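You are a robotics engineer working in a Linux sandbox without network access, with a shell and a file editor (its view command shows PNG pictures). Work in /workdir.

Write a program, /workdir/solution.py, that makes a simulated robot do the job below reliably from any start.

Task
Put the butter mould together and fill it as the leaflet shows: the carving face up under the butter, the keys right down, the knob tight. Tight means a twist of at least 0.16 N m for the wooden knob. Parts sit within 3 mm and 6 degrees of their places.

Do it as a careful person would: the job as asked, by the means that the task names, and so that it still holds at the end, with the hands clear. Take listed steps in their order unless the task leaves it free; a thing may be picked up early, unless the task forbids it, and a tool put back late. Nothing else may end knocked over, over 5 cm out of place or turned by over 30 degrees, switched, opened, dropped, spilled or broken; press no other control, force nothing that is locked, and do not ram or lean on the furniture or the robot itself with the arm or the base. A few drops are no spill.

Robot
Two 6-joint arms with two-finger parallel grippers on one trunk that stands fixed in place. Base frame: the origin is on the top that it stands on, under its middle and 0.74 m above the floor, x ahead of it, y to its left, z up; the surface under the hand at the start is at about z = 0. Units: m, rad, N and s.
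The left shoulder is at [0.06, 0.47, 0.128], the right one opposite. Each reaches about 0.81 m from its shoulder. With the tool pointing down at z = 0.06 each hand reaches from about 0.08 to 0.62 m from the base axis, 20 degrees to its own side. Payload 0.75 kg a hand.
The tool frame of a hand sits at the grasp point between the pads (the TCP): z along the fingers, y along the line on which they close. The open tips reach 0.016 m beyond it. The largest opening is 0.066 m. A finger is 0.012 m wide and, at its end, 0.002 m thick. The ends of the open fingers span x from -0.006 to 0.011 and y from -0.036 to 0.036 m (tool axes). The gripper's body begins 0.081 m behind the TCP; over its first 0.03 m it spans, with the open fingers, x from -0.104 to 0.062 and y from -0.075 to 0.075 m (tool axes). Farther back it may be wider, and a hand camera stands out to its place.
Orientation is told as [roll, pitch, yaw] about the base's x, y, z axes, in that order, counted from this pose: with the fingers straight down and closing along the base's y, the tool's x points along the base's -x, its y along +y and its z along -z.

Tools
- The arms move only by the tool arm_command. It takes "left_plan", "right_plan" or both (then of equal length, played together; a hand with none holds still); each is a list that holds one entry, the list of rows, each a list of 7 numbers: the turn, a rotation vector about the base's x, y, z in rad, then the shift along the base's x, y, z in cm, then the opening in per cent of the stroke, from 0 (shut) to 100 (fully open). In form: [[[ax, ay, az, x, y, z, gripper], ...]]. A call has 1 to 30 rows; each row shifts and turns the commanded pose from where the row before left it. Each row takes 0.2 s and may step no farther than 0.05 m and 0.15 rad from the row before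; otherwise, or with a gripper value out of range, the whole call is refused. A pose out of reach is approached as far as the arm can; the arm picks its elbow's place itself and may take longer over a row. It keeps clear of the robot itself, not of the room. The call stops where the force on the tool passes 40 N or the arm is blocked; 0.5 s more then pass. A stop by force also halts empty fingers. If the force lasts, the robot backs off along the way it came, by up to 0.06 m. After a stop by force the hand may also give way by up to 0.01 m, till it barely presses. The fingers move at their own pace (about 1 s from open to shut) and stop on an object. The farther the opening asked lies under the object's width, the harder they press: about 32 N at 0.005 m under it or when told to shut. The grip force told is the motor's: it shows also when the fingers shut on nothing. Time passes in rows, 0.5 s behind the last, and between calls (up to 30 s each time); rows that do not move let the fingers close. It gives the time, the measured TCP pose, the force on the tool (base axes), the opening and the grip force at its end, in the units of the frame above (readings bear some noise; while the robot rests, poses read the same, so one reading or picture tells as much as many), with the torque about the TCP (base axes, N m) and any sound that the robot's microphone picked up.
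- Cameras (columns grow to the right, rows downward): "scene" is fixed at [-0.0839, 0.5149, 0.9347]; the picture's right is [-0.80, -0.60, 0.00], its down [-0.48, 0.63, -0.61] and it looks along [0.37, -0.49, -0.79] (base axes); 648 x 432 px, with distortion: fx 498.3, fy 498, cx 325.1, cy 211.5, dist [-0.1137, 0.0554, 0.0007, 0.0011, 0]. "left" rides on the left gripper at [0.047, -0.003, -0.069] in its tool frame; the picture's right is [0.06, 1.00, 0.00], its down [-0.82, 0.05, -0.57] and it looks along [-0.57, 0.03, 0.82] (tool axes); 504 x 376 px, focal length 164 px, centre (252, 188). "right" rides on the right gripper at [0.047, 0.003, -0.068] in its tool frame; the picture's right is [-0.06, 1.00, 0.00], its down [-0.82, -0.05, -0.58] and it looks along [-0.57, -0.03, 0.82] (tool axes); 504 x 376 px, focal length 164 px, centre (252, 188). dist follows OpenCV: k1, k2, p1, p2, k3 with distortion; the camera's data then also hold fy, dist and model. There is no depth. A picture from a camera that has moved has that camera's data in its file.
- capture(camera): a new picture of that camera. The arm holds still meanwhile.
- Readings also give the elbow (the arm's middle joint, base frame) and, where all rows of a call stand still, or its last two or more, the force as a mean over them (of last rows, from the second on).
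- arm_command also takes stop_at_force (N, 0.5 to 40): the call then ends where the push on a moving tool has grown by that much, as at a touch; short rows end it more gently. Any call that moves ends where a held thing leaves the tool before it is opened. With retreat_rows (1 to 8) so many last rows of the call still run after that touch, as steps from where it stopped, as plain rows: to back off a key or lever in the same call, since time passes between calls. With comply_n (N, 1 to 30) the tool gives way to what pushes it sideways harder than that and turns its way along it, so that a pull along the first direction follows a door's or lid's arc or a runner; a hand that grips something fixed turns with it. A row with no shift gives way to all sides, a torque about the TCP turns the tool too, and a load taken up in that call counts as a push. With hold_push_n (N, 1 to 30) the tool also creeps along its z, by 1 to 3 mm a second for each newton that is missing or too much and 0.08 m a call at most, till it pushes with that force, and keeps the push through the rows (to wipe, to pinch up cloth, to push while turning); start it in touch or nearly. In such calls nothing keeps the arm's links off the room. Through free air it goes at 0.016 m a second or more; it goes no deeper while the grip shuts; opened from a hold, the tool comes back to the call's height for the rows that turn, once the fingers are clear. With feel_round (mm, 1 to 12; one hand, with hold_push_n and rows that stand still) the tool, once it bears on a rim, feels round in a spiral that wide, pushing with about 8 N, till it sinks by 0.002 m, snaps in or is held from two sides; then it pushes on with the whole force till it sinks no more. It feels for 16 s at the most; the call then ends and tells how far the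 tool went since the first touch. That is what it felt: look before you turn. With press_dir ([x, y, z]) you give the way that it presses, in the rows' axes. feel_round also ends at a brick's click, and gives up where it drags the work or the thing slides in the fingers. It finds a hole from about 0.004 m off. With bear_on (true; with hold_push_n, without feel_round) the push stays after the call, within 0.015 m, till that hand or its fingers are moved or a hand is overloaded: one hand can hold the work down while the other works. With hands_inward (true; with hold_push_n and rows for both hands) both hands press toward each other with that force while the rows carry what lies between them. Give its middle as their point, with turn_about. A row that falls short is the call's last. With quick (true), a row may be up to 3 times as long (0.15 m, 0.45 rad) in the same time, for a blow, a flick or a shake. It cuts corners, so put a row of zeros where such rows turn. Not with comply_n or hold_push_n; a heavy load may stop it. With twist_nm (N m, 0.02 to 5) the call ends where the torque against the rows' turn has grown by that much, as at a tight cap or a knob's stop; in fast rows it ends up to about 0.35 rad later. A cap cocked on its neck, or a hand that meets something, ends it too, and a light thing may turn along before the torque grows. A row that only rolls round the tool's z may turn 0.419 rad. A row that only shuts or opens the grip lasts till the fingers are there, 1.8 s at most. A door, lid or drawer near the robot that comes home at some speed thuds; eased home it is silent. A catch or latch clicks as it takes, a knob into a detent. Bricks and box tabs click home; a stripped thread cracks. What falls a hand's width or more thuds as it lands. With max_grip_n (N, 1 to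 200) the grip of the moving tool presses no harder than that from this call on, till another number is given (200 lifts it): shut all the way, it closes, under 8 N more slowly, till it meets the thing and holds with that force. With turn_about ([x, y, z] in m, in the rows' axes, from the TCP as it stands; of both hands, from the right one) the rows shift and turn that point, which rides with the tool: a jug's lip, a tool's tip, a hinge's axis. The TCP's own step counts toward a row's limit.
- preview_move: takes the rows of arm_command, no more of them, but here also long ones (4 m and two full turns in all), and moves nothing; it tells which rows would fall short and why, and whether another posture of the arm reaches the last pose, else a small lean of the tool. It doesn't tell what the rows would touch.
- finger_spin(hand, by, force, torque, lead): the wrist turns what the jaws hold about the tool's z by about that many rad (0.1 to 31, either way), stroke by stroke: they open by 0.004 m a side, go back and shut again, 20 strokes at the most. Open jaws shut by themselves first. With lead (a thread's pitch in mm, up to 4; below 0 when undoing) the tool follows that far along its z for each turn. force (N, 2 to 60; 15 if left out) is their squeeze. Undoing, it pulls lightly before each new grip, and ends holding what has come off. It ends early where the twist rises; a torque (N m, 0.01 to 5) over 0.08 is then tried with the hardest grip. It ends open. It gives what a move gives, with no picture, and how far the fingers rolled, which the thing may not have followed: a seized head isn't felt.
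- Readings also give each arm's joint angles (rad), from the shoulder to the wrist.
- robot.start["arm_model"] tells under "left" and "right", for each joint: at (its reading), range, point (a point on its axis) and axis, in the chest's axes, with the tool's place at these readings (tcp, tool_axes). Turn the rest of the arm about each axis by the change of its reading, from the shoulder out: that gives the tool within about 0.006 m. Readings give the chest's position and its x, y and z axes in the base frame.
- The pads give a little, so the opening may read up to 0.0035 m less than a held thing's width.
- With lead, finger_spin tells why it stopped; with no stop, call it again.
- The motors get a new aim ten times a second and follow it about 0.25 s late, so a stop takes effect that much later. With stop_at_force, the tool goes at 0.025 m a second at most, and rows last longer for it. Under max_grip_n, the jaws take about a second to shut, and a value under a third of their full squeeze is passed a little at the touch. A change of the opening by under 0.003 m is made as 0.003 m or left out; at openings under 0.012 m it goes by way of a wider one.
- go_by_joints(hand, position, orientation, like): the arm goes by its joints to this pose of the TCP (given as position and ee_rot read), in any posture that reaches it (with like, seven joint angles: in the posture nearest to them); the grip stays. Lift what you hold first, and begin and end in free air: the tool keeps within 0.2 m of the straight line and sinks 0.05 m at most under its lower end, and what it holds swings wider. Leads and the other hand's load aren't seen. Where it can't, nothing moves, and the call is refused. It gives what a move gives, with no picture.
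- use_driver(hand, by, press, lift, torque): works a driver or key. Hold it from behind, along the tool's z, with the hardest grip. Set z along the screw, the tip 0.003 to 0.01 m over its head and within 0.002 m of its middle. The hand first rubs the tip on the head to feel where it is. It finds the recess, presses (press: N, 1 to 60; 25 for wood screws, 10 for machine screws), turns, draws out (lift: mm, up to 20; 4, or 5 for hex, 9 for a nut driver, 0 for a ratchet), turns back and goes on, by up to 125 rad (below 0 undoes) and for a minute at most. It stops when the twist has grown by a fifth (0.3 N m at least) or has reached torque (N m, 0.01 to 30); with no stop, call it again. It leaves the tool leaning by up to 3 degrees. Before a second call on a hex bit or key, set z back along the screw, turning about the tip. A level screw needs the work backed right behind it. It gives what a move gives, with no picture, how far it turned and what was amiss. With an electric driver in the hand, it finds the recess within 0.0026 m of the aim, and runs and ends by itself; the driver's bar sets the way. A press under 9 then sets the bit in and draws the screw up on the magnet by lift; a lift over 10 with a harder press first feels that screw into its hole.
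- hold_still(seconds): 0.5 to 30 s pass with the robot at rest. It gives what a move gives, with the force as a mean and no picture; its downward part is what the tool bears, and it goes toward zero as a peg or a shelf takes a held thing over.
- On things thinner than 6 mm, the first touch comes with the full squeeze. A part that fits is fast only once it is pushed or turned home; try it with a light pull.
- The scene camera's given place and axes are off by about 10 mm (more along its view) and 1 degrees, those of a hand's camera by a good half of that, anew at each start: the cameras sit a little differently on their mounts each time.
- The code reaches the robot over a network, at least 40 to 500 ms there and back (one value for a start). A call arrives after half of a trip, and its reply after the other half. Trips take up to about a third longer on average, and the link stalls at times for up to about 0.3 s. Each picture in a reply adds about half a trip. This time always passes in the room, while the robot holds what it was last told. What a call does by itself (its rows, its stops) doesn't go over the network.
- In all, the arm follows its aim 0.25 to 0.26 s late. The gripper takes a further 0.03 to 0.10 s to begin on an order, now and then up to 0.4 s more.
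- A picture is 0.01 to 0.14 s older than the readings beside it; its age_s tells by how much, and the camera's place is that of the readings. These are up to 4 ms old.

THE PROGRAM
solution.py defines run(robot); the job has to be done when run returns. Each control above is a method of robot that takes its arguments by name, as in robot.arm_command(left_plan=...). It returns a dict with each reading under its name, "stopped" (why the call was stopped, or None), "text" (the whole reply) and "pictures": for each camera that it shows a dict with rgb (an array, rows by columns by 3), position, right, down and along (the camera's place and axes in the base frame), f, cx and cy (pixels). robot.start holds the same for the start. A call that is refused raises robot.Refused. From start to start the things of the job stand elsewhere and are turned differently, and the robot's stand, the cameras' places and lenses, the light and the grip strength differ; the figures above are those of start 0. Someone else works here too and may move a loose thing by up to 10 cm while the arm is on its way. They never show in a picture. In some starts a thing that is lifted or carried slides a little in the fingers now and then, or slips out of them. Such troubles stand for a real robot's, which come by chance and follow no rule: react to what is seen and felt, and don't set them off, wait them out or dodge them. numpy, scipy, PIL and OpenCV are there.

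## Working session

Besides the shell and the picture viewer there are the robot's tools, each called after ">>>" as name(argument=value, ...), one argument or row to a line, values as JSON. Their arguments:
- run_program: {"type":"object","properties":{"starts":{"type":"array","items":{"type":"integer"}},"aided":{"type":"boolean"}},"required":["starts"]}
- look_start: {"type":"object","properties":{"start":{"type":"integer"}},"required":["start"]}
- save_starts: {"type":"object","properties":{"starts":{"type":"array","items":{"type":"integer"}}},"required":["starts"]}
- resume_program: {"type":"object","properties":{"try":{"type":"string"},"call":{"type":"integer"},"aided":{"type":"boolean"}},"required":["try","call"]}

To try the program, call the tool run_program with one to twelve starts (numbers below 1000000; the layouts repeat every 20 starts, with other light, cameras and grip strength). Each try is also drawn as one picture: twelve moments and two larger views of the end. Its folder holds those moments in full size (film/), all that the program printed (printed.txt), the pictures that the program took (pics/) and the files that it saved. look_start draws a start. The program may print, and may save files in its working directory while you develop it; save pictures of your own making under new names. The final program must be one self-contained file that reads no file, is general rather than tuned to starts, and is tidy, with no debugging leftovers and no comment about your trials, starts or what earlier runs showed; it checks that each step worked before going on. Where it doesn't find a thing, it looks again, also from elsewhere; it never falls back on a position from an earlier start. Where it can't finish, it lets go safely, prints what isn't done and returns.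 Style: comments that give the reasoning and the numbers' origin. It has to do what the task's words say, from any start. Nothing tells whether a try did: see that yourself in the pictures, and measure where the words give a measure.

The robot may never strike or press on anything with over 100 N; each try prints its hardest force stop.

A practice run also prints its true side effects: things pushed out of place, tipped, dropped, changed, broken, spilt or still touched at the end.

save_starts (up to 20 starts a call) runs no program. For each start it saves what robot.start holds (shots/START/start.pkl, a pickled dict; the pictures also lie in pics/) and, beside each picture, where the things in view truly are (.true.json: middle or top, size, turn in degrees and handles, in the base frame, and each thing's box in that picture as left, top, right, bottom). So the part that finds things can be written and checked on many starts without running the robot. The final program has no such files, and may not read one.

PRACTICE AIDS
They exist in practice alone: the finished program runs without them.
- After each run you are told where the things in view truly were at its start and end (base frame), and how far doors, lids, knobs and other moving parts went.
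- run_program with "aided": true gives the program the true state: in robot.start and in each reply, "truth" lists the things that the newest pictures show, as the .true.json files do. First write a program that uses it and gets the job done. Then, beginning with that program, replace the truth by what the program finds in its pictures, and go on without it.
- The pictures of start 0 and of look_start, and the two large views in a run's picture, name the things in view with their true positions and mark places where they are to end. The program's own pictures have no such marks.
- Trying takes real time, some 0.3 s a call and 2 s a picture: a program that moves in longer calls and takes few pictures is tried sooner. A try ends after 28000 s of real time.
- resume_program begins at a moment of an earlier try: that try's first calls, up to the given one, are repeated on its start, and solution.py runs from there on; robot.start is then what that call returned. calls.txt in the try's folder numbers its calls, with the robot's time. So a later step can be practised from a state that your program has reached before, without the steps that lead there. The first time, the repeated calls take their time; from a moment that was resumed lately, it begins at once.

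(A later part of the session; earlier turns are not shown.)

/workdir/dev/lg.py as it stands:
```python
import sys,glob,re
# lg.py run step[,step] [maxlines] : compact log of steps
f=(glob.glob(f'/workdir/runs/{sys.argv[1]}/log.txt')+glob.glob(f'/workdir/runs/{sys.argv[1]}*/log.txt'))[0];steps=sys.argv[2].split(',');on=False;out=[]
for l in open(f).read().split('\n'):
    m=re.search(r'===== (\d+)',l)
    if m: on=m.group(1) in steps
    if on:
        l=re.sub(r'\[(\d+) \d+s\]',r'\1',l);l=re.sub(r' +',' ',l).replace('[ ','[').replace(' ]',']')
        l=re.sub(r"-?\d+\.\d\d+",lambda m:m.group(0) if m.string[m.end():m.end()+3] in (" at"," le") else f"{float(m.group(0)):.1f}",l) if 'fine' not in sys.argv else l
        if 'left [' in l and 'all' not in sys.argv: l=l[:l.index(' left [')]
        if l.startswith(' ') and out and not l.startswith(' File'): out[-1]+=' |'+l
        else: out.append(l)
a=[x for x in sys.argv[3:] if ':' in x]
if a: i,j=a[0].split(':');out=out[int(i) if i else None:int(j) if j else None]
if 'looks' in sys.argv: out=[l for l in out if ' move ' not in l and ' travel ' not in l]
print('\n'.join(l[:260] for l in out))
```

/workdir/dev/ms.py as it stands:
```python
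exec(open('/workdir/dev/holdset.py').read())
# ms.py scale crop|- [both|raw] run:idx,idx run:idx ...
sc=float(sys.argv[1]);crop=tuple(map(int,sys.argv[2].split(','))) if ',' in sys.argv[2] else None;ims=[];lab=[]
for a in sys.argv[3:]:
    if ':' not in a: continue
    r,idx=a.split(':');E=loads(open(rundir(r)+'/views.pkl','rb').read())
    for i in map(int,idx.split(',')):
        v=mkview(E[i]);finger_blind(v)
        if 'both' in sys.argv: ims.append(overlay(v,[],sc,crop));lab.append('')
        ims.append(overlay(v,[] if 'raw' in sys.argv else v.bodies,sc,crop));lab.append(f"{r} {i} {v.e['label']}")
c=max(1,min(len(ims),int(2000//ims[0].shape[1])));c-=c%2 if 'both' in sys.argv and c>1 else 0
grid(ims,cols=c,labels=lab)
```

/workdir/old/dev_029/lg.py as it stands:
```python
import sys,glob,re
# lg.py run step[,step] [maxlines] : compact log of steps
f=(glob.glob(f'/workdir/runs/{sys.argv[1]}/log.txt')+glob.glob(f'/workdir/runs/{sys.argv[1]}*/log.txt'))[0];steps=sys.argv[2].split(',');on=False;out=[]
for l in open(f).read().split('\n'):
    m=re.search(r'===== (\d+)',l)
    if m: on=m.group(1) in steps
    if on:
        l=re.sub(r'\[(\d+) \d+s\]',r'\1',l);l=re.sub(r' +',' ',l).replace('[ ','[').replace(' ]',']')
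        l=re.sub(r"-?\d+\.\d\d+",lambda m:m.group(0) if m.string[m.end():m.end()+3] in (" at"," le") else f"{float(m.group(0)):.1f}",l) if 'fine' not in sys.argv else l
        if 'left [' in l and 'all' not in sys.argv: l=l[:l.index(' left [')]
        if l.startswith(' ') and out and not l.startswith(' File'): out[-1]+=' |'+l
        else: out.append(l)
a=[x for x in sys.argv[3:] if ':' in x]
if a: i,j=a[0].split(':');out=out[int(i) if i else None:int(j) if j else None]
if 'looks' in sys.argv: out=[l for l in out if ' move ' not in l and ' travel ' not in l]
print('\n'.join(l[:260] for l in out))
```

```bash
cd /workdir; head -c 29000 dev/g_job.py
```

```text
# ---------------------------------------------------------------- handling the parts

class Grasp:
    """How a part is taken, across its x: the width there and the fingertips' height on it (mm).

    view gives a cost for the camera's pose in the part's frame; along lists places along the part's y,
    turns the turns (degrees) after which the part looks the same.
    """

    def __init__(self, width, height, opening, view=None, along=(0,), turns=(0, 180), force=200, tip=TIP):
        self.width, self.height, self.opening = width * MM, height * MM, opening * MM
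        self.view, self.along, self.turns, self.force, self.tip = view, along, turns, force, tip

    def pose(self, flip, tilt, along=0):
        R = rot(X * tilt) @ rot(Z * flip * np.pi / 2) @ DOWN
        return pose(Y * along * MM + Z * self.height - R @ self.tip, R)


def from_aside(camera):
    """From 55 mm to one side, the camera sees past a part to its foot."""
    return max(55 - abs(camera[1, 3]) / MM, 0) / 10


def with_an_end(camera):
    """Only an end shows where a side board is along its length; the picture spans 49 degrees up and down."""
    ends = apply(inv(camera), np.array([[0, -90, 62], [0, 90, 62]]) * MM)
    return max(np.arctan2(-ends[:, 1], ends[:, 2]).max() / DEG - 43, 0)


GRASPS = {END_BOARD: Grasp(56, 56, 66, from_aside),
          BLOCK: Grasp(54.6, 4, 66),
          SIDE_BOARD: Grasp(12, 45, 30, with_an_end, along=(-30, -20, -10, 10, 20, 30)),
          KEY: Grasp(19, 59, 36, from_aside, turns=[0]),
          BUTTER: Grasp(52, 26, 66, from_aside, force=4.5),  # it dents from about 7 N on
          PRESSER: Grasp(22, 20, 40, from_aside),
          KNOB: Grasp(36, 22, 52, turns=range(0, 360, 30), tip=TIP * Z)}
TILTS = range(-45, 46, 5)
STANDOFF = 0.06
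ORIGIN = np.zeros(3)


def back(T, distance):
    """The tool's pose T, drawn back along the fingers."""
    return T @ pose(-distance * Z)


def lifted(T, height):
    return shifted(T, height * MM * Z)


class Worker(Bench):
    """Takes parts and leads them into their places. Its goals are poses in the plinth's frame.

    The arm is soft, about 1.2 N for each mm by which it is held back, and the plinth slides at 3 to 4 N.
    Its force readings are far coarser than that, so a touch is told by how far the arm lags.
    """

    def __init__(self, robot):
        super().__init__(robot)
        self.trim = ORIGIN  # makes up for the way the arm misses its aim at present
        self.sources = {}  # where each part was taken from
        self.reviewed = True

    @property
    def held(self):
        return self.on_plinth(self.hand.load)

    # ------------------------------------------------------------ choosing a grasp

    def strain(self, hand, poses, opening, body):
        """A cost for going through these poses of the tool: infinite if one is out of reach or not clear."""
        cost, q = 0.0, None
        for T in poses:
            q = hand.solve(T, q)
            if q is None or min(q[2], q[4]) < 0.25:
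                return np.inf
            # A nearly straight elbow makes the arm imprecise, and the wrist should keep off its stops.
            spare = (hand.chain.range[:, 1] - np.abs(q))[[3, 5]].min()
            cost = max(cost, 20 * (0.75 - q[2]), 10 * (0.3 - spare))
        room = min(self.room(hand, T, opening, [*self.others(body), self.leaflet, TRUNK]) for T in poses)
        return cost + max(8 - room / MM, 0) / 3 if room > 0 else np.inf

    def best_route(self, hand, body, G, routes):
        """The cost of the route that is easiest with the grasp G, and that route."""
        def cost(route):
            poses = [self.plinth.T @ T @ G for T in route]
            return self.strain(hand, [*poses, back(poses[-1], 0.03)], GRASPS[body.shape].width + 8 * MM, body)
        return min(((cost(route), route) for route in routes), key=lambda t: t[0])

    def plan(self, hand, body, routes, tilts=TILTS):
        """The best (cost, turn of the part's own axes, grasp) for taking it along one of the routes."""
        grasp, best, options = GRASPS[body.shape], (np.inf, None, None), []
        for flip, tilt, along in itertools.product((-1, 1), tilts, grasp.along):
            G = grasp.pose(flip, tilt * DEG, along)
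            options.append(((tilt / 30) ** 2 + abs(along) / 30 + (grasp.view(G @ hand.mount) if grasp.view else 0), G))
        for cost, G in sorted(options, key=lambda t: t[0]):
            if cost < best[0]:
                cost += self.best_route(hand, body, G, routes)[0]
            for turn in np.array(grasp.turns) * DEG:
                if cost < best[0]:
                    T = body.T @ pose(yaw=turn) @ G
                    here = self.strain(hand, [T, back(T, STANDOFF), lifted(T, 40)], grasp.opening, body)
                    best = min(best, (cost + here, turn, G), key=lambda t: t[0])
        return best

    # ------------------------------------------------------------ taking

    def fetch(self, shape, routes, hands, tilts=TILTS):
        """Has the first of the hands that can do so take a loose part of this shape. Returns its route."""
        for hand in sorted(hands, key=lambda h: not h.load):
            if not hand.load:
                loose = [b for b in self.bodies if b.shape is shape and b.seat is None and b.carrier not in self.hands]
                # One that lies on the mould is in the way, so it comes first.
                loose = [b for b in loose if b.carrier] or loose
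                cost, turn, G, body = min(((*self.plan(hand, b, routes, tilts), b) for b in loose), key=lambda t: t[0])
                if cost < np.inf:
                    body.T = body.T @ pose(yaw=turn)
                    self.pick(hand, body, G)
            if hand.load and hand.load.shape is shape:
                self.use(hand)
                return self.best_route(hand, hand.load, hand.grasp, routes)[1]
        raise Trouble(f"there is no way to take the {NAMES[shape]}")

    def pick(self, hand, body, G):
        grasp = GRASPS[body.shape]
        self.use(hand)
        hand.opening = grasp.opening
        hand.sync()
        hand.travel(back(body.T @ G, STANDOFF), self.ceiling)
        self.check_loose(hand, body, spread([2, 2, 0.7], [0.5, 0.5, 2]))
        hand.move(back(body.T @ G, 0.025))
        self.check_loose(hand, body, spread([1, 1, 0.5], [0.3, 0.3, 1]))
        hand.move(body.T @ G, pace=0.005)
        if norm(gap(hand.T, body.T @ G)[:3]) > 7 * MM:
            raise Trouble(f"the fingers do not get round the {body.name}")
        self.sources.setdefault(body, body.T)
        hand.take(body, grasp.force)
        # The pads give, so the opening reads up to 3.5 mm less than the width.
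        if not -4.5 * MM < hand.width - grasp.width < 2.5 * MM:
            self.lose(hand.hand_off())
            raise Trouble(f"the fingers have not closed well on the {body.name}")
        body.score = 0.75
        self.lift()
        self.look(hand)

    def lift(self):
        """Takes the load out of whatever it stands in."""
        hand, (x, y, z) = self.hand, self.held[:3, 3] / MM
        self.trim, hand.load.grounded = ORIGIN, False
        if hand.load.shape is SIDE_BOARD and abs(x) < 75 and abs(y) < 30 and z < 50:
            self.bring(shifted(self.held, (np.sign(x) * 80 - x) * MM * X))  # off the tenons
        if hand.load.corners[:, 2].min() < self.ceiling and hand.solve(lifted(hand.T, 35), hand.q) is not None:
            hand.move(lifted(hand.T, 35), pace=0.006)

    # ------------------------------------------------------------ leading in

    def bring(self, *poses, pace=0.004, point=ORIGIN):
        """Moves the load through these poses. Returns by how many mm its point falls short of the last."""
        self.hand.move(*[self.plinth.T @ shifted(T, self.trim) @ self.hand.grasp for T in poses], pace=pace)
        return (apply(poses[-1], point) - apply(self.held, point)) / MM

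    def hover(self, where):
        """Carries the load over and comes down to the pose where(), checking on the way."""
        hand, self.trim = self.hand, ORIGIN
        hand.travel(self.plinth.T @ lifted(where(), 20) @ hand.grasp, self.ceiling, sink=False)
        self.watch(hand)
        for height in (20, 0):
            if (self.held - where())[2, 3] / MM > height * 1.7:
                self.bring(lifted(where(), height), pace=0.006)
                self.watch(hand)

    def feed(self, at, way, depths, point=ORIGIN, give=2.2):
        """Leads the load along way to at(depth), depth by depth, till it lags by give (mm) or rides up."""
        for depth in depths:
            miss = self.bring(at(depth), pace=0.0025, point=point)
            if miss @ way > give or miss[2] < -give - 1:
                break

    def enter(self, at, way, across, point=ORIGIN, needed=2.0):
        """Pecks at an opening till the load's point is seen to have gone in by so many mm.

        at(depth) gives the load's pose that deep in the opening, which it enters along way. Openings
        leave 0.5 to 1 mm to each side, and arm and pictures are each good to about 0.5 mm. So the steps
        of the run-up trim the aim, and later pecks try beside it, along the axes in across.
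        """
        spots = sorted(itertools.product(range(-3, 4), repeat=len(across)), key=norm)[:13]
        for spot in [spots[0], *spots]:
            aside = 0.9 * MM * np.dot(spot, across)
            self.bring(shifted(at(-7), aside))
            for depth in (-4.5, -2):
                miss = self.bring(shifted(at(depth), aside), pace=0.0025, point=point)
                if self.hand.load.grounded:  # it is aimed too low on purpose
                    miss[2] = min(miss[2] + 2, 0)
                self.trim = np.clip(self.trim + 0.6 * miss * MM, -4 * MM, 4 * MM)
            self.feed(lambda d: shifted(at(d), aside), way, (0.5, 3, 5.5), point)
            self.watch(self.hand)
            if (apply(self.held, point) - apply(at(0), point)) @ way > needed * MM:
                self.trim = self.trim + aside
                return
            # Straight back first: moving aside while it touches would make it pivot.
            self.hand.move(shifted(self.hand.T, self.plinth.T[:3, :3] @ way * -6 * MM), pace=0.004)
        raise Trouble(f"the {self.hand.load.name} does not go in")

    def settle(self, T, give=2.2):
        """Lowers the load to T, which it must reach, and presses it down by give (mm)."""
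        height = (self.held - T)[2, 3] / MM
        depths = np.linspace(-height, give, int(abs(height) / 4) + 3)[1:]
        self.feed(lambda depth: lifted(T, -depth), -Z, depths, give=give)
        self.watch(self.hand)
        if (self.held - T)[2, 3] > 2.5 * MM:
            raise Trouble(f"the {self.hand.load.name} does not go right down")

    # ------------------------------------------------------------ letting go

    def release(self, seat, play=10 * MM):
        hand = self.hand
        hand.relax()
        body = hand.hand_off(self.plinth)
        body.seat = body.local = seat
        hand.grip(hand.width + play)
        hand.move(back(hand.T, 0.035))
        self.review([self.watch(hand)], body)

    def review(self, views=(), newest=None):
        """Checks the newest part of the mould, and any other that does not look as it should."""
        hand = max(self.hands, key=lambda h: (not h.load, h is self.hand))
        views = [*views, self.inspect(hand)]
        covered = self.seated(BLOCK) * bool(self.seated(SIDE_BOARD)) + self.seated(BUTTER) * bool(self.seated(PRESSER))
        for body in self.seated():
            if body is newest or (body not in covered and accord(views, [body], self.others(body)) < MATCH):
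                self.confirm(views, body)
        self.reviewed = True

    def set_down(self, T):
        """Stands the load at T, off the mould."""
        hand = self.hand
        self.hover(lambda: lifted(T, 8))
        self.feed(lambda depth: lifted(T, -depth), -Z, (-4, 0, 3))
        self.look(hand)
        hand.relax()
        body = hand.hand_off()
        hand.grip(GRASPS[body.shape].opening)
        hand.move(back(hand.T, 0.045))
        self.check_loose(hand, body, spread([1, 1, 0.5], [0.3, 0.3, 1]))

    def recover(self):
        """Gets the hand clear after a step has failed, and finds out whether it still has its load."""
        hand, self.reviewed = self.hand, not self.seated()
        if hand.load:
            try:
                hand.grip(0)
            except Trouble:
                self.lose(hand.hand_off())
        if hand.load:
            self.lift()
        else:
            hand.grip(max(hand.width + 10 * MM, hand.opening))
            if apply(hand.T, TIP)[2] < self.ceiling and hand.solve(back(hand.T, 0.035), hand.q) is not None:
                hand.move(back(hand.T, 0.035))
        hand.sync()


# ---------------------------------------------------------------- the leaflet's steps

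PITCH = 1.25  # mm, of the stud's thread: the knob sinks 1.05 mm in a stroke of 5.3 rad
WRIST = 2.6  # a stroke goes from this reading of the last joint to its opposite; the stops are at 3.05
RIM = 62  # mm, the mould's height above the plinth


class Job(Worker):
    def __init__(self, robot):
        super().__init__(robot)
        self.steps = [*[(END_BOARD, place(0, end * SLOT_Y, -8), self.set_end_board) for end in (-1, 1)],
                      (BLOCK, place(0, 0, 0), self.lay_block),
                      *[(SIDE_BOARD, place(side * 34, 0, 0), self.slide_side_board) for side in (1, -1)],
                      *[(KEY, place(side * 49.5, end * SLOT_Y, 8, np.arccos(side)), self.drive_key)
                        for end in (1, -1) for side in (1, -1)],
                      (BUTTER, place(0, 0, 12), self.put_butter),
                      (PRESSER, place(0, 0, 50), self.lay_presser),
                      (KNOB, place(0, 0, 82), self.screw_knob)]

    def due(self):
        return [step for step in self.steps if all(body.seat is not step[1] for body in self.bodies)]

    def advance(self):
        """Does the next thing that is due. Tells whether there was one."""
        if not self.mapped:
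            self.survey()
        elif self.lost:
            self.search(self.lost[0])
        elif not self.reviewed:
            self.review()
        elif self.due():
            _, seat, step = self.due()[0]
            step(seat)
        else:
            return False
        return True

    def set_end_board(self, seat):
        self.fetch(END_BOARD, [[lifted(seat, 25), seat]], self.hands)
        self.hover(lambda: lifted(seat, 17))
        self.enter(lambda depth: lifted(seat, 8 - depth), -Z, [X, Y])
        self.settle(seat)
        self.release(seat)

    def lay_block(self, seat):
        """Tilted, the block has 4 mm to spare between the end boards; most goes to the end that passes a rim."""
        def tilted(angle, height, toward_low_end=0):
            middle = place(0, -np.sign(angle) * toward_low_end, height + 49.4 * abs(np.sin(angle * DEG)) + 6)
            return middle @ pose(R=rot(X * angle * DEG)) @ pose(-6 * MM * Z)

        routes = [[tilted(a, 68, -3), tilted(a, 31, 1), tilted(a, 4, 0.7), tilted(a / 2, 3), seat] for a in (-22, 22)]
        route = self.fetch(BLOCK, routes, self.hands)
        self.hover(lambda: route[0])
        for T in route[1:4]:
            if norm(self.bring(T, pace=0.005)) > 5:
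                raise Trouble("the carved block does not pass between the end boards")
            self.watch(self.hand)
        self.bring(lifted(seat, 2.5))
        self.settle(seat)
        self.release(seat)

    def slide_side_board(self, seat):
        """Led in askew, the board takes one tenon first; that end board then yields as it seeks the other.

        It is kept lightly pressed onto the plinth: if it rides 1 mm high, it prises up the end boards.
        """
        side, low = np.sign(seat[0, 3]), -1.5
        way = -side * X
        self.fetch(SIDE_BOARD, [[place(side * 82, 0, 30), place(side * 82, 0, 0), seat]], self.hands)
        hand = self.hand
        camera = seat @ hand.grasp @ hand.mount
        ends = sorted(self.seated(END_BOARD), key=lambda b: abs((b.seat - camera)[1, 3]))
        mortises = [end.seat[1, 3] * Y for end in ends]

        def facing(lead, depths, height=low):
            """The board's pose so many mm onto each tenon, and in line with the lead one."""
            tips = [apply(self.on_plinth(end), np.array([side * 64, 0, 40]) * MM) + depth * MM * way
                    for end, depth in zip(ends, depths)]
            yaw = -(tips[0] - tips[1])[0] / (mortises[0] - mortises[1])[1]
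            return place(*tips[lead][:2] / MM, height, yaw) @ pose(-6 * MM * way - mortises[lead])

        self.hover(lambda: facing(0, (-8, -16), 8))
        self.ground(facing(0, (-8, -16)))
        self.enter(lambda depth: facing(0, (depth, depth - 8)), way, [Y], mortises[0])
        self.enter(lambda depth: facing(1, (7.5 + depth / 3, depth)), way, [Y], mortises[1])
        self.trim = self.trim * X
        for attempt in range(5):
            # In a light grip the board stays level by itself.
            hand.grip(0, max_grip_n=10)
            self.ground(self.held)
            depth = (self.held - seat)[:3, 3] @ way / MM
            depths = np.linspace(depth, 2, int(abs(depth) / 3) + 2)[1:]
            self.feed(lambda d: lifted(shifted(seat, d * MM * way), low), way, depths, give=3)
            self.watch(hand)
            if (seat - self.held)[:3, 3] @ way < (1 + 0.3 * attempt) * MM:
                return self.release(seat)
            # Let go for a moment, the boards drop back from wherever they have jammed.
            hand.relax()
            hand.grip(hand.width + 8 * MM)
        raise Trouble("the side board does not slide home")

    def ground(self, T):
        """Presses the load onto the plinth at T: it turns level in the fingers, and its height is known."""
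        def flat(T, height):
            return place(*T[:2, 3] / MM, height, yaw_of(T))

        self.bring(flat(T, -4))
        self.hand.load.T, self.hand.load.grounded = self.plinth.T @ flat(self.held, 0), True
        self.watch(self.hand)

    def drive_key(self, seat):
        """The key's flat side goes to the board; its tapered end lets it start 1 mm farther out."""
        self.fetch(KEY, [[lifted(seat, 45) @ pose(5 * MM * X), seat]], self.hands[::-1])
        board = min(self.seated(END_BOARD), key=lambda b: abs((b.seat - seat)[1, 3]))

        def in_slot(depth):
            slot = np.array([np.sign(seat[0, 3]) * 50.5, 0, 50 - depth]) * MM
            return pose(apply(self.on_plinth(board), slot), seat[:3, :3])

        self.hover(lambda: in_slot(-9) @ pose(4 * MM * X))
        self.enter(in_slot, -Z, [Y])
        self.settle(in_slot(34), give=4)
        self.release(seat)

    def lead_into_mould(self, shape, half, wall, T):
        """Puts one end of a part in, clear of the wall, then moves it up to that wall and lowers the other.

        half is half its length, wall how far out that end is aimed (mm; the wall is at 50), T its goal.
        """
        def tipped(end, y, z, angle):
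            return place(0, end * y, z) @ pose(R=rot(-end * angle * DEG * X)) @ pose(-end * half * MM * Y)

        routes = {end: [tipped(end, 44, RIM + 25, 8), tipped(end, 44, RIM - 6, 8), T] for end in (-1, 1)}
        end = 1 if self.fetch(shape, list(routes.values()), self.hands[::-1]) is routes[1] else -1
        self.hover(lambda: tipped(end, 44, RIM + 9, 8))
        self.enter(lambda depth: tipped(end, 44, RIM - depth, 8), -Z, [X], end * half * MM * Y)
        self.bring(tipped(end, wall, RIM - 6, 8), tipped(end, wall, RIM - 8, 0), pace=0.002)
        self.watch(self.hand)
        if apply(self.held, np.outer([-half, half], MM * Y))[:, 2].max() > place(0, 0, RIM - 3)[2, 3]:
            raise Trouble(f"an end of the {NAMES[shape]} has caught on the rim")

    def put_butter(self, seat):
        """There is no room for the fingers in the mould, so the butter slides down the last 29 mm alone."""
        low = lifted(seat, 29)
        self.lead_into_mould(BUTTER, 48, 50.5, low)
        self.settle(lifted(low, 2))
        self.release(seat, 6 * MM)

    def lay_presser(self, seat):
        self.lead_into_mould(PRESSER, 49, 51.5, seat)
        self.settle(seat)
        self.release(seat)

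    def screw_knob(self, seat):
        """The wrist turns the knob, so a hand must stand upright over the stud: the nearer one."""
        hand = max(self.hands, key=lambda h: h.sign * self.plinth.T[1, 3])
        knob, grasp = next(b for b in self.bodies if b.shape is KNOB), GRASPS[KNOB]
        routes = [[lifted(seat, z) @ pose(yaw=yaw * DEG) for z in (28, 8)] for yaw in range(0, 360, 30)]
        G = grasp.pose(1, 0)
        above = self.best_route(hand, knob, G, routes)[1][0]
        first = yaw_of(above) + WRIST - hand.sign * hand.reach(self.plinth.T @ above @ G)[5]
        # The presser has 1 mm of play; a fit beyond that has taken the mould's rim for its edge.
        stud = np.clip(self.on_plinth(self.seated(PRESSER)[0])[:3, 3] * [1, 1, 0], -MM, MM)

        def on_stud(height, turn=0.0):
            """The knob's pose so many mm above its seat, after this much of a stroke."""
            return lifted(shifted(seat, stud), height - PITCH * turn / (2 * np.pi)) @ pose(yaw=first - turn)

        def around(height, turn=0.0):
            return self.plinth.T @ on_stud(height, turn) @ G

        if knob.seat is None:
            if not hand.load and (knob.carrier in self.hands or self.plan(hand, knob, routes, [0])[0] == np.inf):
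                self.hand_over(knob)
            self.fetch(KNOB, routes, [hand], [0])
            # The knob is round, so it may count as turned any way in the fingers.
            knob.local = knob.local @ pose(yaw=-yaw_of(G @ knob.local))
            self.hover(lambda: on_stud(21))
            # It slides 4.5 mm onto the stud before the thread begins.
            self.enter(lambda depth: on_stud(12 - depth), -Z, [X, Y], needed=3.0)
            hand.hand_off(self.plinth)
            knob.seat = knob.local = on_stud(8)
        else:
            self.use(hand)
            hand.opening = grasp.opening
            hand.travel(around(40), self.ceiling)
            self.watch(hand)
            hand.move(around((knob.local - seat)[2, 3] / MM))
        height = (knob.local - seat)[2, 3] / MM
        for _ in range(12):
            if height > 1.5:
                # A light grip slips at about 0.15 N m, should the knob get to its seat early.
                hand.grip(0, max_grip_n=12)
                turned, tight = 2 * WRIST, False
                hand.move(*[around(height - 0.5, t) for t in np.linspace(0, turned, 5)[1:]], pace=0.014)
            else:
                turned, tight = self.tighten(lambda turn: around(height - 0.5, turn))
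            knob.seat = knob.local = seat if tight else on_stud(height, turned)
            hand.grip(grasp.opening)
            if tight:
                hand.move(back(hand.T, 0.035))
                return self.review([self.watch(hand)], knob)
            hand.move(*[around(height - 1, t) for t in np.linspace(turned, 0, 5)[1:]], pace=0.014)
            view = self.watch(hand)
            if accord([view], [knob], self.others(knob)) < 0.4:
                self.confirm([view], knob)
            height = (knob.local - seat)[2, 3] / MM
            hand.move(around(height))
        raise Trouble("the knob does not get tight")

    def tighten(self, at):
        """Turns step by step through the tool's poses at(turn). Returns how far, and whether it is tight.

        On its seat the knob takes 0.7 N m more for each rad. The reading includes 0.04 N m of friction
        in the wrist and has as much noise, so three readings must show 0.26 N m on average.
        """
        self.hand.grip(0, max_grip_n=30)
        turned, twists = 0.0, [0.0] * 3
        while turned < 2 * WRIST - 0.2:
            turned += 0.2 if twists[-1] < 0.12 else 0.04
            self.hand.move(at(turned), pace=0.005)
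            twists.append(self.hand.twist)
            # A weak grip may slip sooner, and a little less is still tight.
            if np.mean(twists[-3:]) > 0.26 or (len(twists) > 15 and np.mean(twists[-15:]) > 0.21):
                return turned, True
        return turned, False

    def hand_over(self, body):
        """Stands a part on the free table in front of the plinth, where both hands can take it upright."""
        spots = [place(-135, y, -22, yaw * DEG) for y in (0, -40, 40) for yaw in range(0, 360, 45)]
        self.set_down(self.fetch(body.shape, [[lifted(T, 40), T] for T in spots], self.hands[::-1])[-1])

    def leave(self):
        """Puts back whatever is still held, and takes both hands away."""
        for hand in sorted(self.hands, key=lambda h: h is not self.hand):
            if hand.load:
                with contextlib.suppress(Trouble):
                    self.use(hand)
                    self.set_down(inv(self.plinth.T) @ self.sources[hand.load])
            with contextlib.suppress(Trouble):
                self.park(hand)


def run(robot):
    job = Job(robot)
    # Each new try begins with backing off and looking; so many leave room for slips and moved parts.
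    for tries in range(20):
        try:
            if tries:
                job.recover()
            while job.advance():
                pass
            break
        except Trouble as trouble:
            print(f"Trouble: {trouble}.")
    else:
        with contextlib.suppress(Trouble):
            job.recover()
    job.leave()
    missing = [NAMES[shape] for shape, _, _ in job.due()]
    print(f"Not done: {', '.join(missing)}." if missing else "The mould is together and filled, and the knob is tight.")
```

```bash
cd /workdir; cat dev/x_dev.py dev/build.py dev/hv.py; cat dev/lk.py; cat dev/hb.py
```

```text
# ---- development shim: logs, checkpoints
import pickle, io, os, time, traceback, json
CFG = json.load(open('/workdir/dev/cfg.json')) if os.path.exists('/workdir/dev/cfg.json') else {}
np.set_printoptions(linewidth=200, suppress=True, precision=2)
LOG = dict(views=[], lines=[], calls=0, truth=None, t=0, label='')
def note(*a):
    LOG['lines'].append(f"[{LOG['calls']} {LOG['t']:.0f}s] " + ' '.join(str(x) for x in a))
class Proxy:
    def __init__(s, robot): s.r = robot; s.start = robot.start; s.Refused = robot.Refused
    def __getattr__(s, name):
        def call(**k):
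            try: r = getattr(s.r, name)(**k)
            except s.r.Refused as e: note('REFUSED', name, e); raise
            LOG['calls'] += 1; LOG['t'] = r.get('t', LOG['t']); LOG['reply'] = r
            if r.get('truth') is not None and name == 'capture': _moved(r['truth']); LOG['truth'] = r['truth']
            if r.get('stopped'): note('STOPPED', name, r['stopped'])
            if r.get('sound') or 'ound' in r.get('text', '').replace('round', ''): note('SOUND', r.get('sound'), [l for l in r['text'].split('\n') if 'ound' in l])
            if name not in ('arm_command', 'capture', 'go_by_joints'): note(name, k, r['text'][:700].replace('\n', ' | '))
            return r
        return call
SEEN = []
def _moved(truth):
    new = [t for t in truth if not any(t['name'] == o['name'] and norm(np.array(t['centre']) - o['centre']) < 0.0025 and abs(wrap(t['yaw'] - o['yaw'], 360)) < 3 and abs(t['tilt'] - o['tilt']) < 3 for o in SEEN)]
    if new and LOG['label'] != 'survey' and SEEN: note('   true', *[f"{t['name'].split()[-2]} {t['centre']} {t['yaw']} {t['tilt']};" for t in new])
    SEEN.extend(new)
def _names(): return {id(v): k for k, v in globals().items() if isinstance(v, (Shape, type)) and k[0] != '_' and (isinstance(v, Shape) or v.__module__ == __name__)}
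def dumps(o):
    N = _names(); f = io.BytesIO()
    class P(pickle.Pickler):
        def persistent_id(s, x): return 'ROBOT' if isinstance(x, Proxy) else N.get(id(x))
    P(f).dump(o); return f.getvalue()
def loads(b, robot=None):
    class U(pickle.Unpickler):
        def persistent_load(s, k): return robot if k == 'ROBOT' else globals()[k]
    return U(io.BytesIO(b)).load()
def rel(job, T):
    A = inv(job.plinth.T) @ T; R = A[:3, :3]
    if R[0, 0] < 0: R = R @ rot(Z * np.pi)
    return f'{A[:3, 3] / MM - [0, 0, 22]} {rotvec(R) / DEG}'
def wrap_method(cls, name, after, before=None):
    f = getattr(cls, name)
    def g(s, *a, **k):
        if before: before(s, *a, **k)
        try: r = f(s, *a, **k)
        except Trouble:
            if name in ('watch', 'check_loose'): after(s, None, *a, **k)
            raise
        after(s, r, *a, **k); return r
    setattr(cls, name, g)
def keep(job, hand, view, tag=''):
    B = job.bodies
    e = dict(rgb=view.rgb, T=view.T, told=view.told, q=view.q, f=view.f, blind=np.packbits(view.blind), side=hand.side, width=view.width, call=LOG['calls'], label=LOG['label'] + tag,
        bodies=[(b.shape, b.T, b.name) for b in B], seats=[b.seat for b in B], load=B.index(hand.load) if hand.load else None, hold=hand.load.local if hand.load else None, mount=hand.mount, lens=hand.lens, truth=LOG['truth'])
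    if LOG['views'] and LOG['views'][-1]['rgb'] is view.rgb: LOG['views'][-1] = e
    else: LOG['views'].append(e)
def _look(s, view, hand, *a):
    keep(s, hand, view); LOG['view'] = view
    o = f'look#{len(LOG["views"]) - 1} {view.score:.2f} left {hand.leftover * 1000}'
    if hand.load: o += f'\n      load {hand.load.score:.2f} at {rel(s, hand.load.T)} tips {apply(hand.grasp, TIP) / MM} {rotvec(hand.grasp[:3, :3] @ GRASPS[hand.load.shape].pose(np.sign(hand.load.local[0, 1]) * -1, 0)[:3, :3].T) / DEG}'
    note(o)
def _watch(s, view, hand):
    keep(s, hand, LOG['view']); o = f'\n      mould {s.plinth.score:.2f} at {gap(s.plinth.T, LOG.setdefault("plinth", s.plinth.T))[[0, 1, 5]] / [MM, MM, DEG]}'
    if hand.load: o += f'\n      now {rel(s, hand.load.T)}'
    for b in s.seated():
        if b.shape in (END_BOARD, KNOB, PRESSER) or not hand.load: o += f'\n      {b.name[:2]} {gap(b.local, b.seat) / np.repeat([MM, DEG], 3)}'
    LOG['lines'][-1] += o
def _loose(s, r, hand, body, *a):
    keep(s, hand, LOG['view']); LOG['lines'].append(f'      {body.name} {body.score:.2f} at {rel(s, body.T)}')
class Stop(Exception): pass
def install():
    global best_fit
    wrap_method(Bench, 'look', _look); wrap_method(Bench, 'watch', _watch); wrap_method(Bench, 'check_loose', _loose)
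    wrap_method(Bench, 'glance', lambda s, v, hand, *a: keep(s, hand, v, ' glance'))
    wrap_method(Bench, 'locate', lambda s, r, b, v, *a: note('locate', b.name, r, f'{b.score:.2f} at', rel(s, b.T), len(v)))
    wrap_method(Bench, 'map_table', lambda s, r, v: note('mapped', np.array([b.score for b in s.bodies]), np.array([[w.score for w in v[h]] for h in s.hands]).ravel(), 'leaflet', rel(s, s.leaflet.T)))
    wrap_method(Worker, 'plan', lambda s, r, hand, body, *a, **k: note('plan', hand.side, body.name, f'{r[0]:.2f}', r[1], None if r[2] is None else f'z {r[2][:3, 2]} x {r[2][:3, 0]}'))
    bf = best_fit
    def best_fit(item, doubt, views, bodies, reach, hiding=(), guesses=(), judge=support):
        if getattr(judge, '__name__', '') == 'judge' and len(guesses) < 8: return bf(item, doubt, views, bodies, reach, hiding, guesses, judge)
        T = item.T; b = judge(views, bodies, hiding) if judge is not support else 0
        r = bf(item, doubt, views, bodies, reach, hiding, guesses, judge)
        if isinstance(item, Body) and guesses: note('wide', NAMES.get(item.shape, item.name), f'{float(b):.2f} to {r[0]:.2f} at', gap(item.T, T) / np.repeat([MM, DEG], 3))
        return r
    wrap_method(Bench, 'confirm', lambda s, r, v, b: note('confirmed', b.name, f'{b.score:.2f} at n', len(matches(v, [b], s.others(b)))))
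    def _mv(s, r, *T, n='', **k):
        p = s.load.local[:3, 3] if s.load else TIP; T = [t for t in T if np.ndim(t) == 2]
        note(n, s.side[0], 'off', (apply(s.T, p) - apply(T[-1], p)) / MM, gap(s.T, T[-1])[3:] / DEG, f'q2 {s.q[2]:.2f}', f'tw {s.twist:.2f} w {s.width / MM:.1f}')
    for n in ('travel', 'move'): wrap_method(Hand, n, lambda s, r, *T, n=n, **k: _mv(s, r, *T, n=n))
    def _relax(s, r): note('relax', s.side[0], (s.T - LOG['T'])[:3, 3] / MM)
    wrap_method(Hand, 'relax', _relax, lambda s: LOG.update(T=s.T))
    def _bring(s, r, *T, **k): LOG['lines'][-1] = LOG['lines'][-1].split(' move ')[0] + f' bring miss {r} now {rel(s, s.hand.load.T)} trim {s.trim / MM}'
    wrap_method(Worker, 'bring', _bring)
    wrap_method(Worker, 'enter', lambda s, r, *a, **k: note('entered', s.trim / MM))
    wrap_method(Hand, 'grip', lambda s, r, o, **k: note('grip', f'{o / MM:.0f} -> {s.width / MM:.1f}', LOG['reply'].get(s.side + '_grasp_force')))
    advance = Job.advance
    def _advance(job):
        i = LOG['i']; LOG['i'] += 1; LOG['job'] = job
        LOG['label'] = 'survey' if not job.mapped else 'search' if job.lost else 'review' if not job.reviewed else NAMES[job.due()[0][0]] if job.due() else 'end'
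        LOG['checks'][i] = (LOG['calls'], dumps(job)); LOG['steps'].append(f"{i}:{LOG['label'].split()[0]}@{LOG['calls']}")
        if i >= CFG.get('last', 999) or LOG['troubles'] > CFG.get('troubles', 6): raise Stop
        note('=====', i, LOG['label'])
        try: return advance(job)
        except Trouble as t:
            note('TROUBLE', t); LOG['troubles'] += 1; LOG['steps'].append('!'); raise
    Job.advance = _advance
_run = run
def run(robot):
    global Job
    install(); robot = Proxy(robot); LOG.update(i=0, checks={}, steps=[], troubles=0); cls = Job
    try:
        if CFG.get('resume'):
            old = pickle.load(open(f"/workdir/runs/{CFG['resume']}/checks.pkl", 'rb')); LOG['i'] = first = CFG['first']
            job = loads(old[first][1], robot); LOG['calls'] = old[first][0]
            LOG['checks'] = {k: v for k, v in old.items() if k < first}
            cls.__new__ = lambda c, *a: job; cls.__init__ = lambda s, r: None
        if robot.start.get('truth'): _moved(robot.start['truth'])
        _run(robot)
    except Stop: pass
    except Exception:
        note(traceback.format_exc()); print(traceback.format_exc()[-600:])
    print(' '.join(LOG['steps']), f"t {LOG['t']:.0f} cpu {time.process_time():.0f}")
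    open('log.txt', 'w').write('\n'.join(LOG['lines']) + '\n'); open('views.pkl', 'wb').write(dumps(LOG['views'])); pickle.dump(LOG['checks'], open('checks.pkl', 'wb'))
import sys,os,json
parts=['g_geom','g_shape','g_models','g_vision','g_hand','g_bench','g_job']
s=''.join(open(f'/workdir/dev/{p}.py').read() for p in parts if os.path.exists(f'/workdir/dev/{p}.py'))
cfg={}
for a in sys.argv[1:]:
    if '=' in a:
        k,v=a.split('=');cfg[k]=int(v) if v.lstrip('-').isdigit() else v
    else: s+='\n\n'+open(f'/workdir/dev/{a}.py').read()
s=s.replace("CFG = json.load(open('/workdir/dev/cfg.json')) if os.path.exists('/workdir/dev/cfg.json') else {}",f'CFG = {cfg!r}')
open('/workdir/solution.py','w').write(s);compile(s,'solution.py','exec');print(s.count('\n'),'lines')
def make(mask=False,margin=.02,wide=.15,tight=(.1,.15),colour=0,hid=1,pen=0):
  def check(view,load,tool,mould,rest):
    held,tips=load.T,apply(tool,TIP);axes,pivot=held[:3,:3],tips-held[:3,3]
    behind,sure=evidence([view],mould,rest)
    eye=view.T[:3,3]
    if mask:
        m=np.zeros(view.blind.shape,np.uint8);p=view.project(behind[(sure>.5)&~load.hides(eye,behind)])[0]
        for u in np.round(p).astype(int): cv2.circle(m,tuple(map(int,u)),2,1,-1)
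        view.blind=view.blind|(m>0)
    def judge(*scene):
        own,hidden=matches(*scene),sure[load.hides(eye,behind)]
        return (own.sum()-hid*hidden.sum())/(len(own)+10)-(load.depth(tips[None])[0]<-2*MM)-pen*norm(gap(load.T,held)[3:])/DEG
    def attempt(shift,turn,slides=(),pivots=()):
        guesses=[shifted(held,-z*MM*Z) for z in slides]+[pose(tips,rot(axes[:,0]*a*DEG))@pose(-tips)@held for a in pivots]
        load.T=held;A=axes if turn[0]>.5 else np.c_[axes[:,0],np.cross(Z,axes[:,0]),Z]
        return best_fit(load,spread(shift,turn,A,pivot),[view],[load],6,mould[1:],guesses,judge)[0],load.T
    before=judge([view],[load],mould[1:]);a,b=tight
    touching=min(clearance(load,o) for o in mould)<3*MM
    if load.fresh: score,T=attempt([.4,1,2],[2,.5,.5],(4,8))
    elif touching: score,T=attempt([a,.15,2],[2,b,b],(-4,),(-8,-4,4,8))
    else: score,T=attempt([a,.15,3],[.3,b,b],(4,8))
    if score<min(load.score-.12,.55):
        s,U=attempt([a,2,4],[5,b,b],(-4,12,16),range(-36,37,8))
        if s>score+wide: score,T=s,U
    load.score,load.T=(score,T) if score>before+margin else (before,held)
  return check
VAR=dict(a=make(),b=make(mask=True),c=make(mask=True,hid=0),d=make(mask=True,hid=.5,pen=.005))
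import subprocess,sys,re
# compact log: only load/true/bring essentials
o=subprocess.run(['python3','/workdir/dev/lg.py',*sys.argv[1:],'fine'],capture_output=True,text=True).stdout if 0 else None
import glob
f=glob.glob(f'/workdir/runs/{sys.argv[1]}/log.txt')[0];steps=sys.argv[2].split(',');on=False;out=[]
for l in open(f).read().split('\n'):
    m=re.search(r'===== (\d+)',l)
    if m: on=m.group(1) in steps
    if not on: continue
    l=re.sub(r'\[(\d+) \d+s\]',r'\1',l);l=re.sub(r' +',' ',l).replace('[ ','[').replace(' ]',']')
    if ' true ' not in l: l=re.sub(r"-?\d+\.\d\d+",lambda m:m.group(0) if m.string[m.end():m.end()+3] in (" at"," le"," to") else f"{float(m.group(0)):.1f}",l)
    else: l=re.sub(r'\[(.*?)\]',lambda m:'['+' '.join(str(round(float(x)*1000)) for x in m.group(1).split(','))+']',l)
    if ' left [' in l: l=l[:l.index(' left [')]
    l=re.sub(r'\.0\b|\.(?=[ \]])','',l).replace('-0 ','0 ').replace('-0]','0]')
    if l.startswith(' load'): l=' '+l.split()[1]+' '+l[l.index('tips'):] if 'load' not in sys.argv else l
    if l.startswith(' ') and l.split()[0] in ('en','si','ke','ca','bu','pr','kn') and not ('parts' in sys.argv or l.split()[0] in sys.argv): continue
    if 'bring' in l: l=re.sub(r' now .*trim',' tr',l).replace('bring miss','b') if 'now' not in sys.argv else l
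    if l.startswith(' ') and out and not l.startswith(' File'): out[-1]+=' |'+l
    else: out.append(l)
a=[x for x in sys.argv[3:] if ':' in x]
if 'looks' in sys.argv: out=[l for l in out if ' move ' not in l and ' travel ' not in l and ' b [' not in l]
if a: i,j=a[0].split(':');out=out[int(i) if i else None:int(j) if j else None]
print('\n'.join(l[:260] for l in out))
exec(open('/workdir/dev/holdset.py').read())
import time,multiprocessing as mp
# hb.py names variants... : offline hold tracking against the truth, with the logged view poses
exec(open('/workdir/dev/hv.py').read())
def one(a):
    run,names,vs=a;out={k:[] for k in vs};state={}
    for v in holdviews([run],names):
        blind=v.blind
        for k in vs:
            v.blind=blind.copy();L=Body(v.L.shape,v.L.T,v.name)
            if k=='live': out[k].append((v.name,v.run,v.i,err(v,v.L.T),v.near));continue
            if v.first: L.score=.75
            else: L.T=v.T@state[k][0];L.score=state[k][1]
            L.fresh=v.first;L.memo=None if v.first else state[k][2]
            VAR[k](v,L,v.tool,[v.plinth,*v.others],[b for b in v.bodies if b not in (v.L,v.plinth,*v.others)])
            state[k]=(inv(v.T)@L.T,L.score,L.memo);out[k].append((v.name,v.run,v.i,err(v,L.T),v.near))
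    return out
if __name__=='__main__':
    names=[n.replace('_',' ') for n in sys.argv[1].split(',')];vs=sys.argv[2:];runs=sorted(glob.glob('/workdir/runs/'+os.environ.get('RUNS','032*')));t=time.time()
    with mp.Pool(2) as p: O=p.map(one,[(r,names,vs) for r in runs],1)
    for k in vs:
        R=[x[:4] for o in O for x in o[k] if x[3] is not None and x[4]];print('==',k)
        for n in names:
            E=[e for e in R if e[0]==n];A=np.array([e[3] for e in E]);med=np.median(A,0);bad=[e for e in E if abs(e[3][3])>2.6 or norm(e[3][:3]-med[:3])>3]
            print(n,len(A),'med',med,'sd',A.std(0),'mad',1.48*np.median(abs(A-med),0),'bad',len(bad));seen={}
            for e in bad: seen.setdefault(e[1][9:],[]).append(e)
            print('    ',*[f"s{r}#{','.join(str(e[2]) for e in b[:5])}{max(b,key=lambda e:norm(e[3]))[3].round(1)}" for r,b in seen.items()])
    print(int(time.time()-t),'s')
```

```bash
cd /workdir; grep -h "TROUBLE\|=====" runs/032_start16/log.txt | tr '\n' ' ' | sed 's/=====//g'; echo; python3 dev/lk.py 032_start16 4 looks parts | cut -c1-240 | tail -22
```

```text
[0 0s]  0 survey [43 113s]  1 end board [75 202s]  2 end board [106 262s]  3 carved block [135 326s]  4 side board [218 471s] TROUBLE the side board is not in its seat [220 475s]  5 review [222 477s]  6 side board [274 568s] TROUBLE the side board is not in its seat [276 572s]  7 review [278 574s]  8 side board [330 666s]  9 side board [381 758s]  10 key [440 871s]  11 key [484 958s]  12 key [528 1040s]  13 key [560 1107s] TROUBLE the key does not go right down [563 1113s]  14 review [566 1125s]  15 key [588 1167s] TROUBLE the key does not go right down [591 1173s]  16 review [594 1184s]  17 key [624 1246s]  18 butter [656 1310s] TROUBLE the key is not to be seen in the mould [658 1314s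]  19 search [703 1451s] TROUBLE the key was not found [705 1462s]  20 search [713 1488s]  21 review [715 1495s]  22 key [779 1692s] TROUBLE the key does not go in 
160 entered [0.1 0.4 0]
167 true end [333 126 49] -89 1; side [399 68 53] 88 1;
167 look#58 0.68 | 0.73 tips [0.6 -29.1 44] [-36.1 -0.3 1.2] | mould 0.78 at [-0.1 1.1 0.4] | now [67 0.2 0.2] [0.3 -0.9 -3] | en [-0.4 0 0.4 -0.7 0 0.5] | en [0 0.3 0.1 -1.7 -0.4 0.7]
175 true mould [333 68 11] -89 0; end [331 128 49] -89 2; side [398 71 53] 88 1; end [334 10 49] -88 1; carved [333 68 28] -89 0;
175 look#59 0.69 | 0.73 tips [0.5 -29.1 44] [-36.1 -0.3 1.2] | mould 0.79 at [-0.8 3.3 0.8] | now [66.8 0.2 -0.6] [-0.3 -0.7 -2.7] | en [-0.2 0.1 0.2 -1.1 -0.1 0.6] | en [0 0.3 0 -1.2 -0.3 0.8]
182 look#60 0.74 | 0.74 tips [0.5 -28.9 44.1] [-36.1 -0.1 0.5] | mould 0.79 at [-1.3 4.2 1] | now [67.3 0.5 -0.2] [-0.1 -0.6 -2.4] | en [-0.5 0 0.1 -1.3 -0.1 0.6] | en [-0.1 0.2 0 -1 -0.5 0.8]
190 true mould [331 71 11] -88 0; end [329 131 49] -88 1; side [397 75 53] 90 1; end [332 13 49] -88 2; carved [331 72 28] -88 0;
190 look#61 0.70 | 0.75 tips [0.5 -28.9 44.1] [-36.1 -0.2 0.5] | mould 0.80 at [-2.6 6.2 1.3] | now [67.3 0.4 -0.7] [0 -0.5 -2.4] | en [-0.2 -0.2 0.2 -1.3 -0.1 0.8] | en [0 0.1 0 -1.4 -0.3 0.4]
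198 true side [394 75 53] 90 0;
198 look#62 0.75 | 0.74 tips [0.5 -28.9 44.1] [-36.1 -0.2 0.5] | mould 0.78 at [-2.9 6.6 1.5] | now [63.4 0.7 -0.9] [-0.1 -0.3 -1.6] | en [-0.3 -0.1 0.2 -1.3 -0.1 0.8] | en [0 0.2 0 -1.2 -0.3 0.8]
198 entered [0.2 -0.3 0]
199 grip 0 -> 11.8 11.2
201 look#63 0.74 | 0.72 tips [0.4 -29.4 43.2] [-36.4 -0.3 0.1] | mould 0.80 at [-3 7 1.4] | now [62 0.6 0] [0 -0.2 -1.4] | en [-0.3 0.1 0.1 0.1 -0.2 0.9] | en [0 0.2 0 -0.6 -0.1 0.6]
212 true side [365 73 53] 92 1;
212 look#64 0.77 | 0.68 tips [0.4 -29.4 43.2] [-36.4 -0.3 0.1] | mould 0.80 at [-3.3 7 1.3] | now [34.2 -0.1 0.2] [0.2 -0.3 0.2] | en [-0.3 -0.1 0.1 0.2 -0.3 0.9] | en [0 0.1 0 -0.6 -0.2 0.3]
213 relax l [-1.3 -0.1 0.1]
214 grip 22 -> 21.6 0.1
216 look#65 0.79 | mould 0.82 at [-3.7 6.8 1.4] | si [0.2 -0.2 0.1 0 0.3 0.1] | en [-0.1 -0.3 0 0 -0.5 0.4] | en [0.1 0.1 0 -0.1 0.4 0.4] | ca [-0.4 0.4 0 -0.1 0 0.2]
218 look#66 0.73 | mould 0.80 at [-4.6 6.3 1.6] | si [0.1 -0.3 0 -0.3 0 0.1] | en [-0.3 0 -0.1 -0.1 -0.1 0.1] | en [-0.3 0.3 0 -0.1 -0.5 0] | ca [-0.3 0.7 0 0 0.1 0.1]
218 wide side board 343.17 to 475.74 at [3.9 -0.6 -1.5 0.3 -2.3 -0.2]
218 TROUBLE the side board is not in its seat
219 grip 76 -> 66.1 0.2
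```

```bash
cd /workdir; python3 dev/lk.py 032_start2 1 | cut -c1-170 | head -70
```

```text
43 ===== 1 end board
43 plan left end board 0.2 0 z [0 -0.3 -1] x [0 1 -0.3]
43 plan left end board 0.2 0 z [0 -0.3 -1] x [0 1 -0.3]
44 travel r off [-0.3 0.2 0.2] [-0.1 -0.2 0.1] q2 2.1 tw 0 w 66
47 travel l off [1.4 -0.8 -0.9] [0 -0.4 0.3] q2 1.9 tw 0 w 66
48 look#19 0.82 | end board 0.84 at [-30.2 305.6 -12.3] [-0.1 0 89]
49 move l off [0.9 -1.3 -0.2] [-0.3 -0.4 0.2] q2 2 tw 0 w 66
50 look#20 0.81 | end board 0.86 at [-30.1 305.5 -12.2] [-0.3 -0.1 89]
51 move l off [0.3 -1.4 0.1] [-0.2 -0.5 0.2] q2 2 tw 0 w 66
52 grip 0 -> 55.1 30.8
53 move l off [-1.2 -0.6 -2.2] [0.1 0.2 -0.3] q2 2 tw 0 w 55.1
54 true end [304 318 78] 179 1;
54 look#21 0.79 | 0.81 tips [-0.2 0.7 55.2] [-13.9 -1.1 0.1]
55 travel l off [4.1 -5.5 59.9] [-5.2 -3.4 -0.1] q2 0.8 tw 0 w 55.1
56 true end [337 -46 147] -90 6;
56 look#22 0.78 | 0.77 tips [-0.2 0.8 55.3] [-13.9 -1.1 0.1] | mould 0.85 at [0 0 0] | now [4.8 -65.1 91.2] [-5.2 -3.4 0.3]
57 b [1.6 1 1.2] tr [0 0 0]
58 true end [334 -45 83] -90 1;
58 look#23 0.77 | 0.78 tips [0 0.9 56] [-14.2 -0.8 0] | mould 0.82 at [0.4 0.1 -0.1] | now [-0.6 -59.9 26.9] [0.2 -0.6 0]
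59 b [1.5 1.9 -0.6] tr [0 0 0]
60 true end [334 -45 66] -90 1;
60 look#24 0.74 | 0.71 tips [0 0.9 56] [-14.2 -0.8 0] | mould 0.80 at [0.6 0.2 -0.2] | now [-0.7 -60.5 9.5] [-0.4 -0.3 0]
61 b [2.2 -0.1 0.9] tr [0 0 0]
62 b [0.7 2 -0.6] tr [0 0 0]
63 b [1.6 -0.2 2.5] tr [0.4 1.2 -0.4]
64 b [1.7 -0.1 -0.1] tr [1.4 1.1 1.1]
65 b [-0.1 1.5 -2.9] tr [1.4 1.1 1.1]
66 true end [336 -45 56] -90 1;
66 look#25 0.72 | 0.77 tips [0 1 56] [-14.2 -0.8 0] | mould 0.74 at [0.5 0.3 -0.2] | now [0.8 -60.4 -0.3] [-0.3 -0.3 0.1]
67 move l off [-1.2 0.3 0.5] [0.3 0.1 -0.2] q2 0.9 tw 0 w 55.1
68 b [0.4 0 0.5] tr [1.4 1.1 1.1]
69 b [0.3 -0.1 0.3] tr [1.4 1.1 1.1]
70 b [0.1 -0.2 -0.8] tr [1.6 1.1 1.3]
71 b [-1.3 1.4 -1.3] tr [1.6 0.9 0.8]
72 b [-0.8 0.6 -3.5] tr [1.6 0.9 0.8]
73 look#26 0.72 | 0.77 tips [0 1 56] [-14.2 -0.8 0] | mould 0.75 at [0.4 0.8 -0.1] | now [1.5 -60 0.4] [-0.3 -0.3 -0.3]
74 move l off [-0.6 -0.8 1.8] [0 0 -0.3] q2 0.9 tw -0.1 w 55.1
75 b [-0.5 -1.6 2.3] tr [1.6 0.9 0.8]
76 b [-1 0.2 1.2] tr [1.6 0.9 0.8]
77 b [-0.5 -0.4 -1.3] tr [1.1 1.1 1.5]
78 b [-1.2 0 -1] tr [0.7 0.9 0.8]
79 b [-1 1.2 -3.2] tr [0.7 0.9 0.8]
80 look#27 0.73 | 0.75 tips [0 1 56] [-14.2 -0.8 0] | mould 0.73 at [0.4 0.8 -0.1] | now [0.8 -60.2 0.1] [-0.4 -0.2 0]
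81 move l off [-1 0 0.7] [0.1 0.1 -0.2] q2 0.9 tw 0 w 55.1
82 b [-0.3 -1.1 -2.1] tr [0.7 0.9 0.8]
83 b [-0.3 0.2 -0.6] tr [0.7 0.9 0.8]
84 b [-0.1 -0.8 1.3] tr [0.6 1 0.4]
85 b [-0.1 0.6 -0.3] tr [0.5 0.5 1.1]
86 b [0.2 1.1 -2.7] tr [0.5 0.5 1.1]
87 look#28 0.73 | 0.75 tips [0 1 56] [-14.2 -0.8 0] | mould 0.75 at [0.4 0.4 -0.1] | now [0.4 -60.5 -0.3] [-0.3 -0.1 0]
88 move l off [-0.6 -0.3 1.6] [0.1 0.1 -0.2] q2 0.9 tw 0 w 55.1
89 b [0.9 1.6 0.8] tr [0.5 0.5 1.1]
90 b [0.8 1.4 -2] tr [0.5 0.5 1.1]
91 b [-0.1 0.7 0.9] tr [1 1.4 -0.1]
92 b [0.7 1.5 0.2] tr [0.9 1.8 0.5]
93 b [0.5 1.1 -2.8] tr [0.9 1.8 0.5]
94 look#29 0.71 | 0.75 tips [0 1 56] [-14.2 -0.8 0] | mould 0.72 at [0.3 -0.2 -0.2] | now [0.1 -58.6 -0.1] [-0.3 0 0.2]
95 move l off [-0.1 -0.1 2.4] [0.2 0 -0.2] q2 0.9 tw 0 w 55.1
96 b [0.2 0 -1.6] tr [0.9 1.8 0.5]
97 b [-1.2 0.6 -2.6] tr [0.9 1.8 0.5]
98 b [-0.6 -0.3 -0.4] tr [0.2 2.1 -1.1]
99 b [-0.8 0.2 -1] tr [-0.2 1.9 -1.3]
100 b [-0.7 0.2 -3.5] tr [-0.2 1.9 -1.3]
101 look#30 0.70 | 0.75 tips [-0.4 0.9 56.1] [-14.1 -0.5 0] | mould 0.72 at [0.6 -0.8 -0.3] | now [2.7 -58.4 0.2] [-0.5 -0.8 -0.2]
102 move l off [-0.6 -0.7 0.9] [0 0.1 -0.2] q2 0.9 tw 0 w 55.1
103 b [0.2 -2.6 3.4] tr [-0.2 1.9 -1.3]
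104 b [0.1 -1.1 2.4] tr [-0.2 1.9 -1.3]
105 b [-0.1 -0.9 0] tr [-0.1 1.2 0.2]
106 b [-0.3 -0.4 0] tr [-0.1 0.7 0.2]
107 b [-0.4 0 -2.4] tr [-0.1 0.7 0.2]
```

```bash
cd /workdir; export OMP_NUM_THREADS=1 OPENBLAS_NUM_THREADS=1; python3 dev/ms.py 1.5 - both 032_start16:65,66
```

```text
(no output)
```

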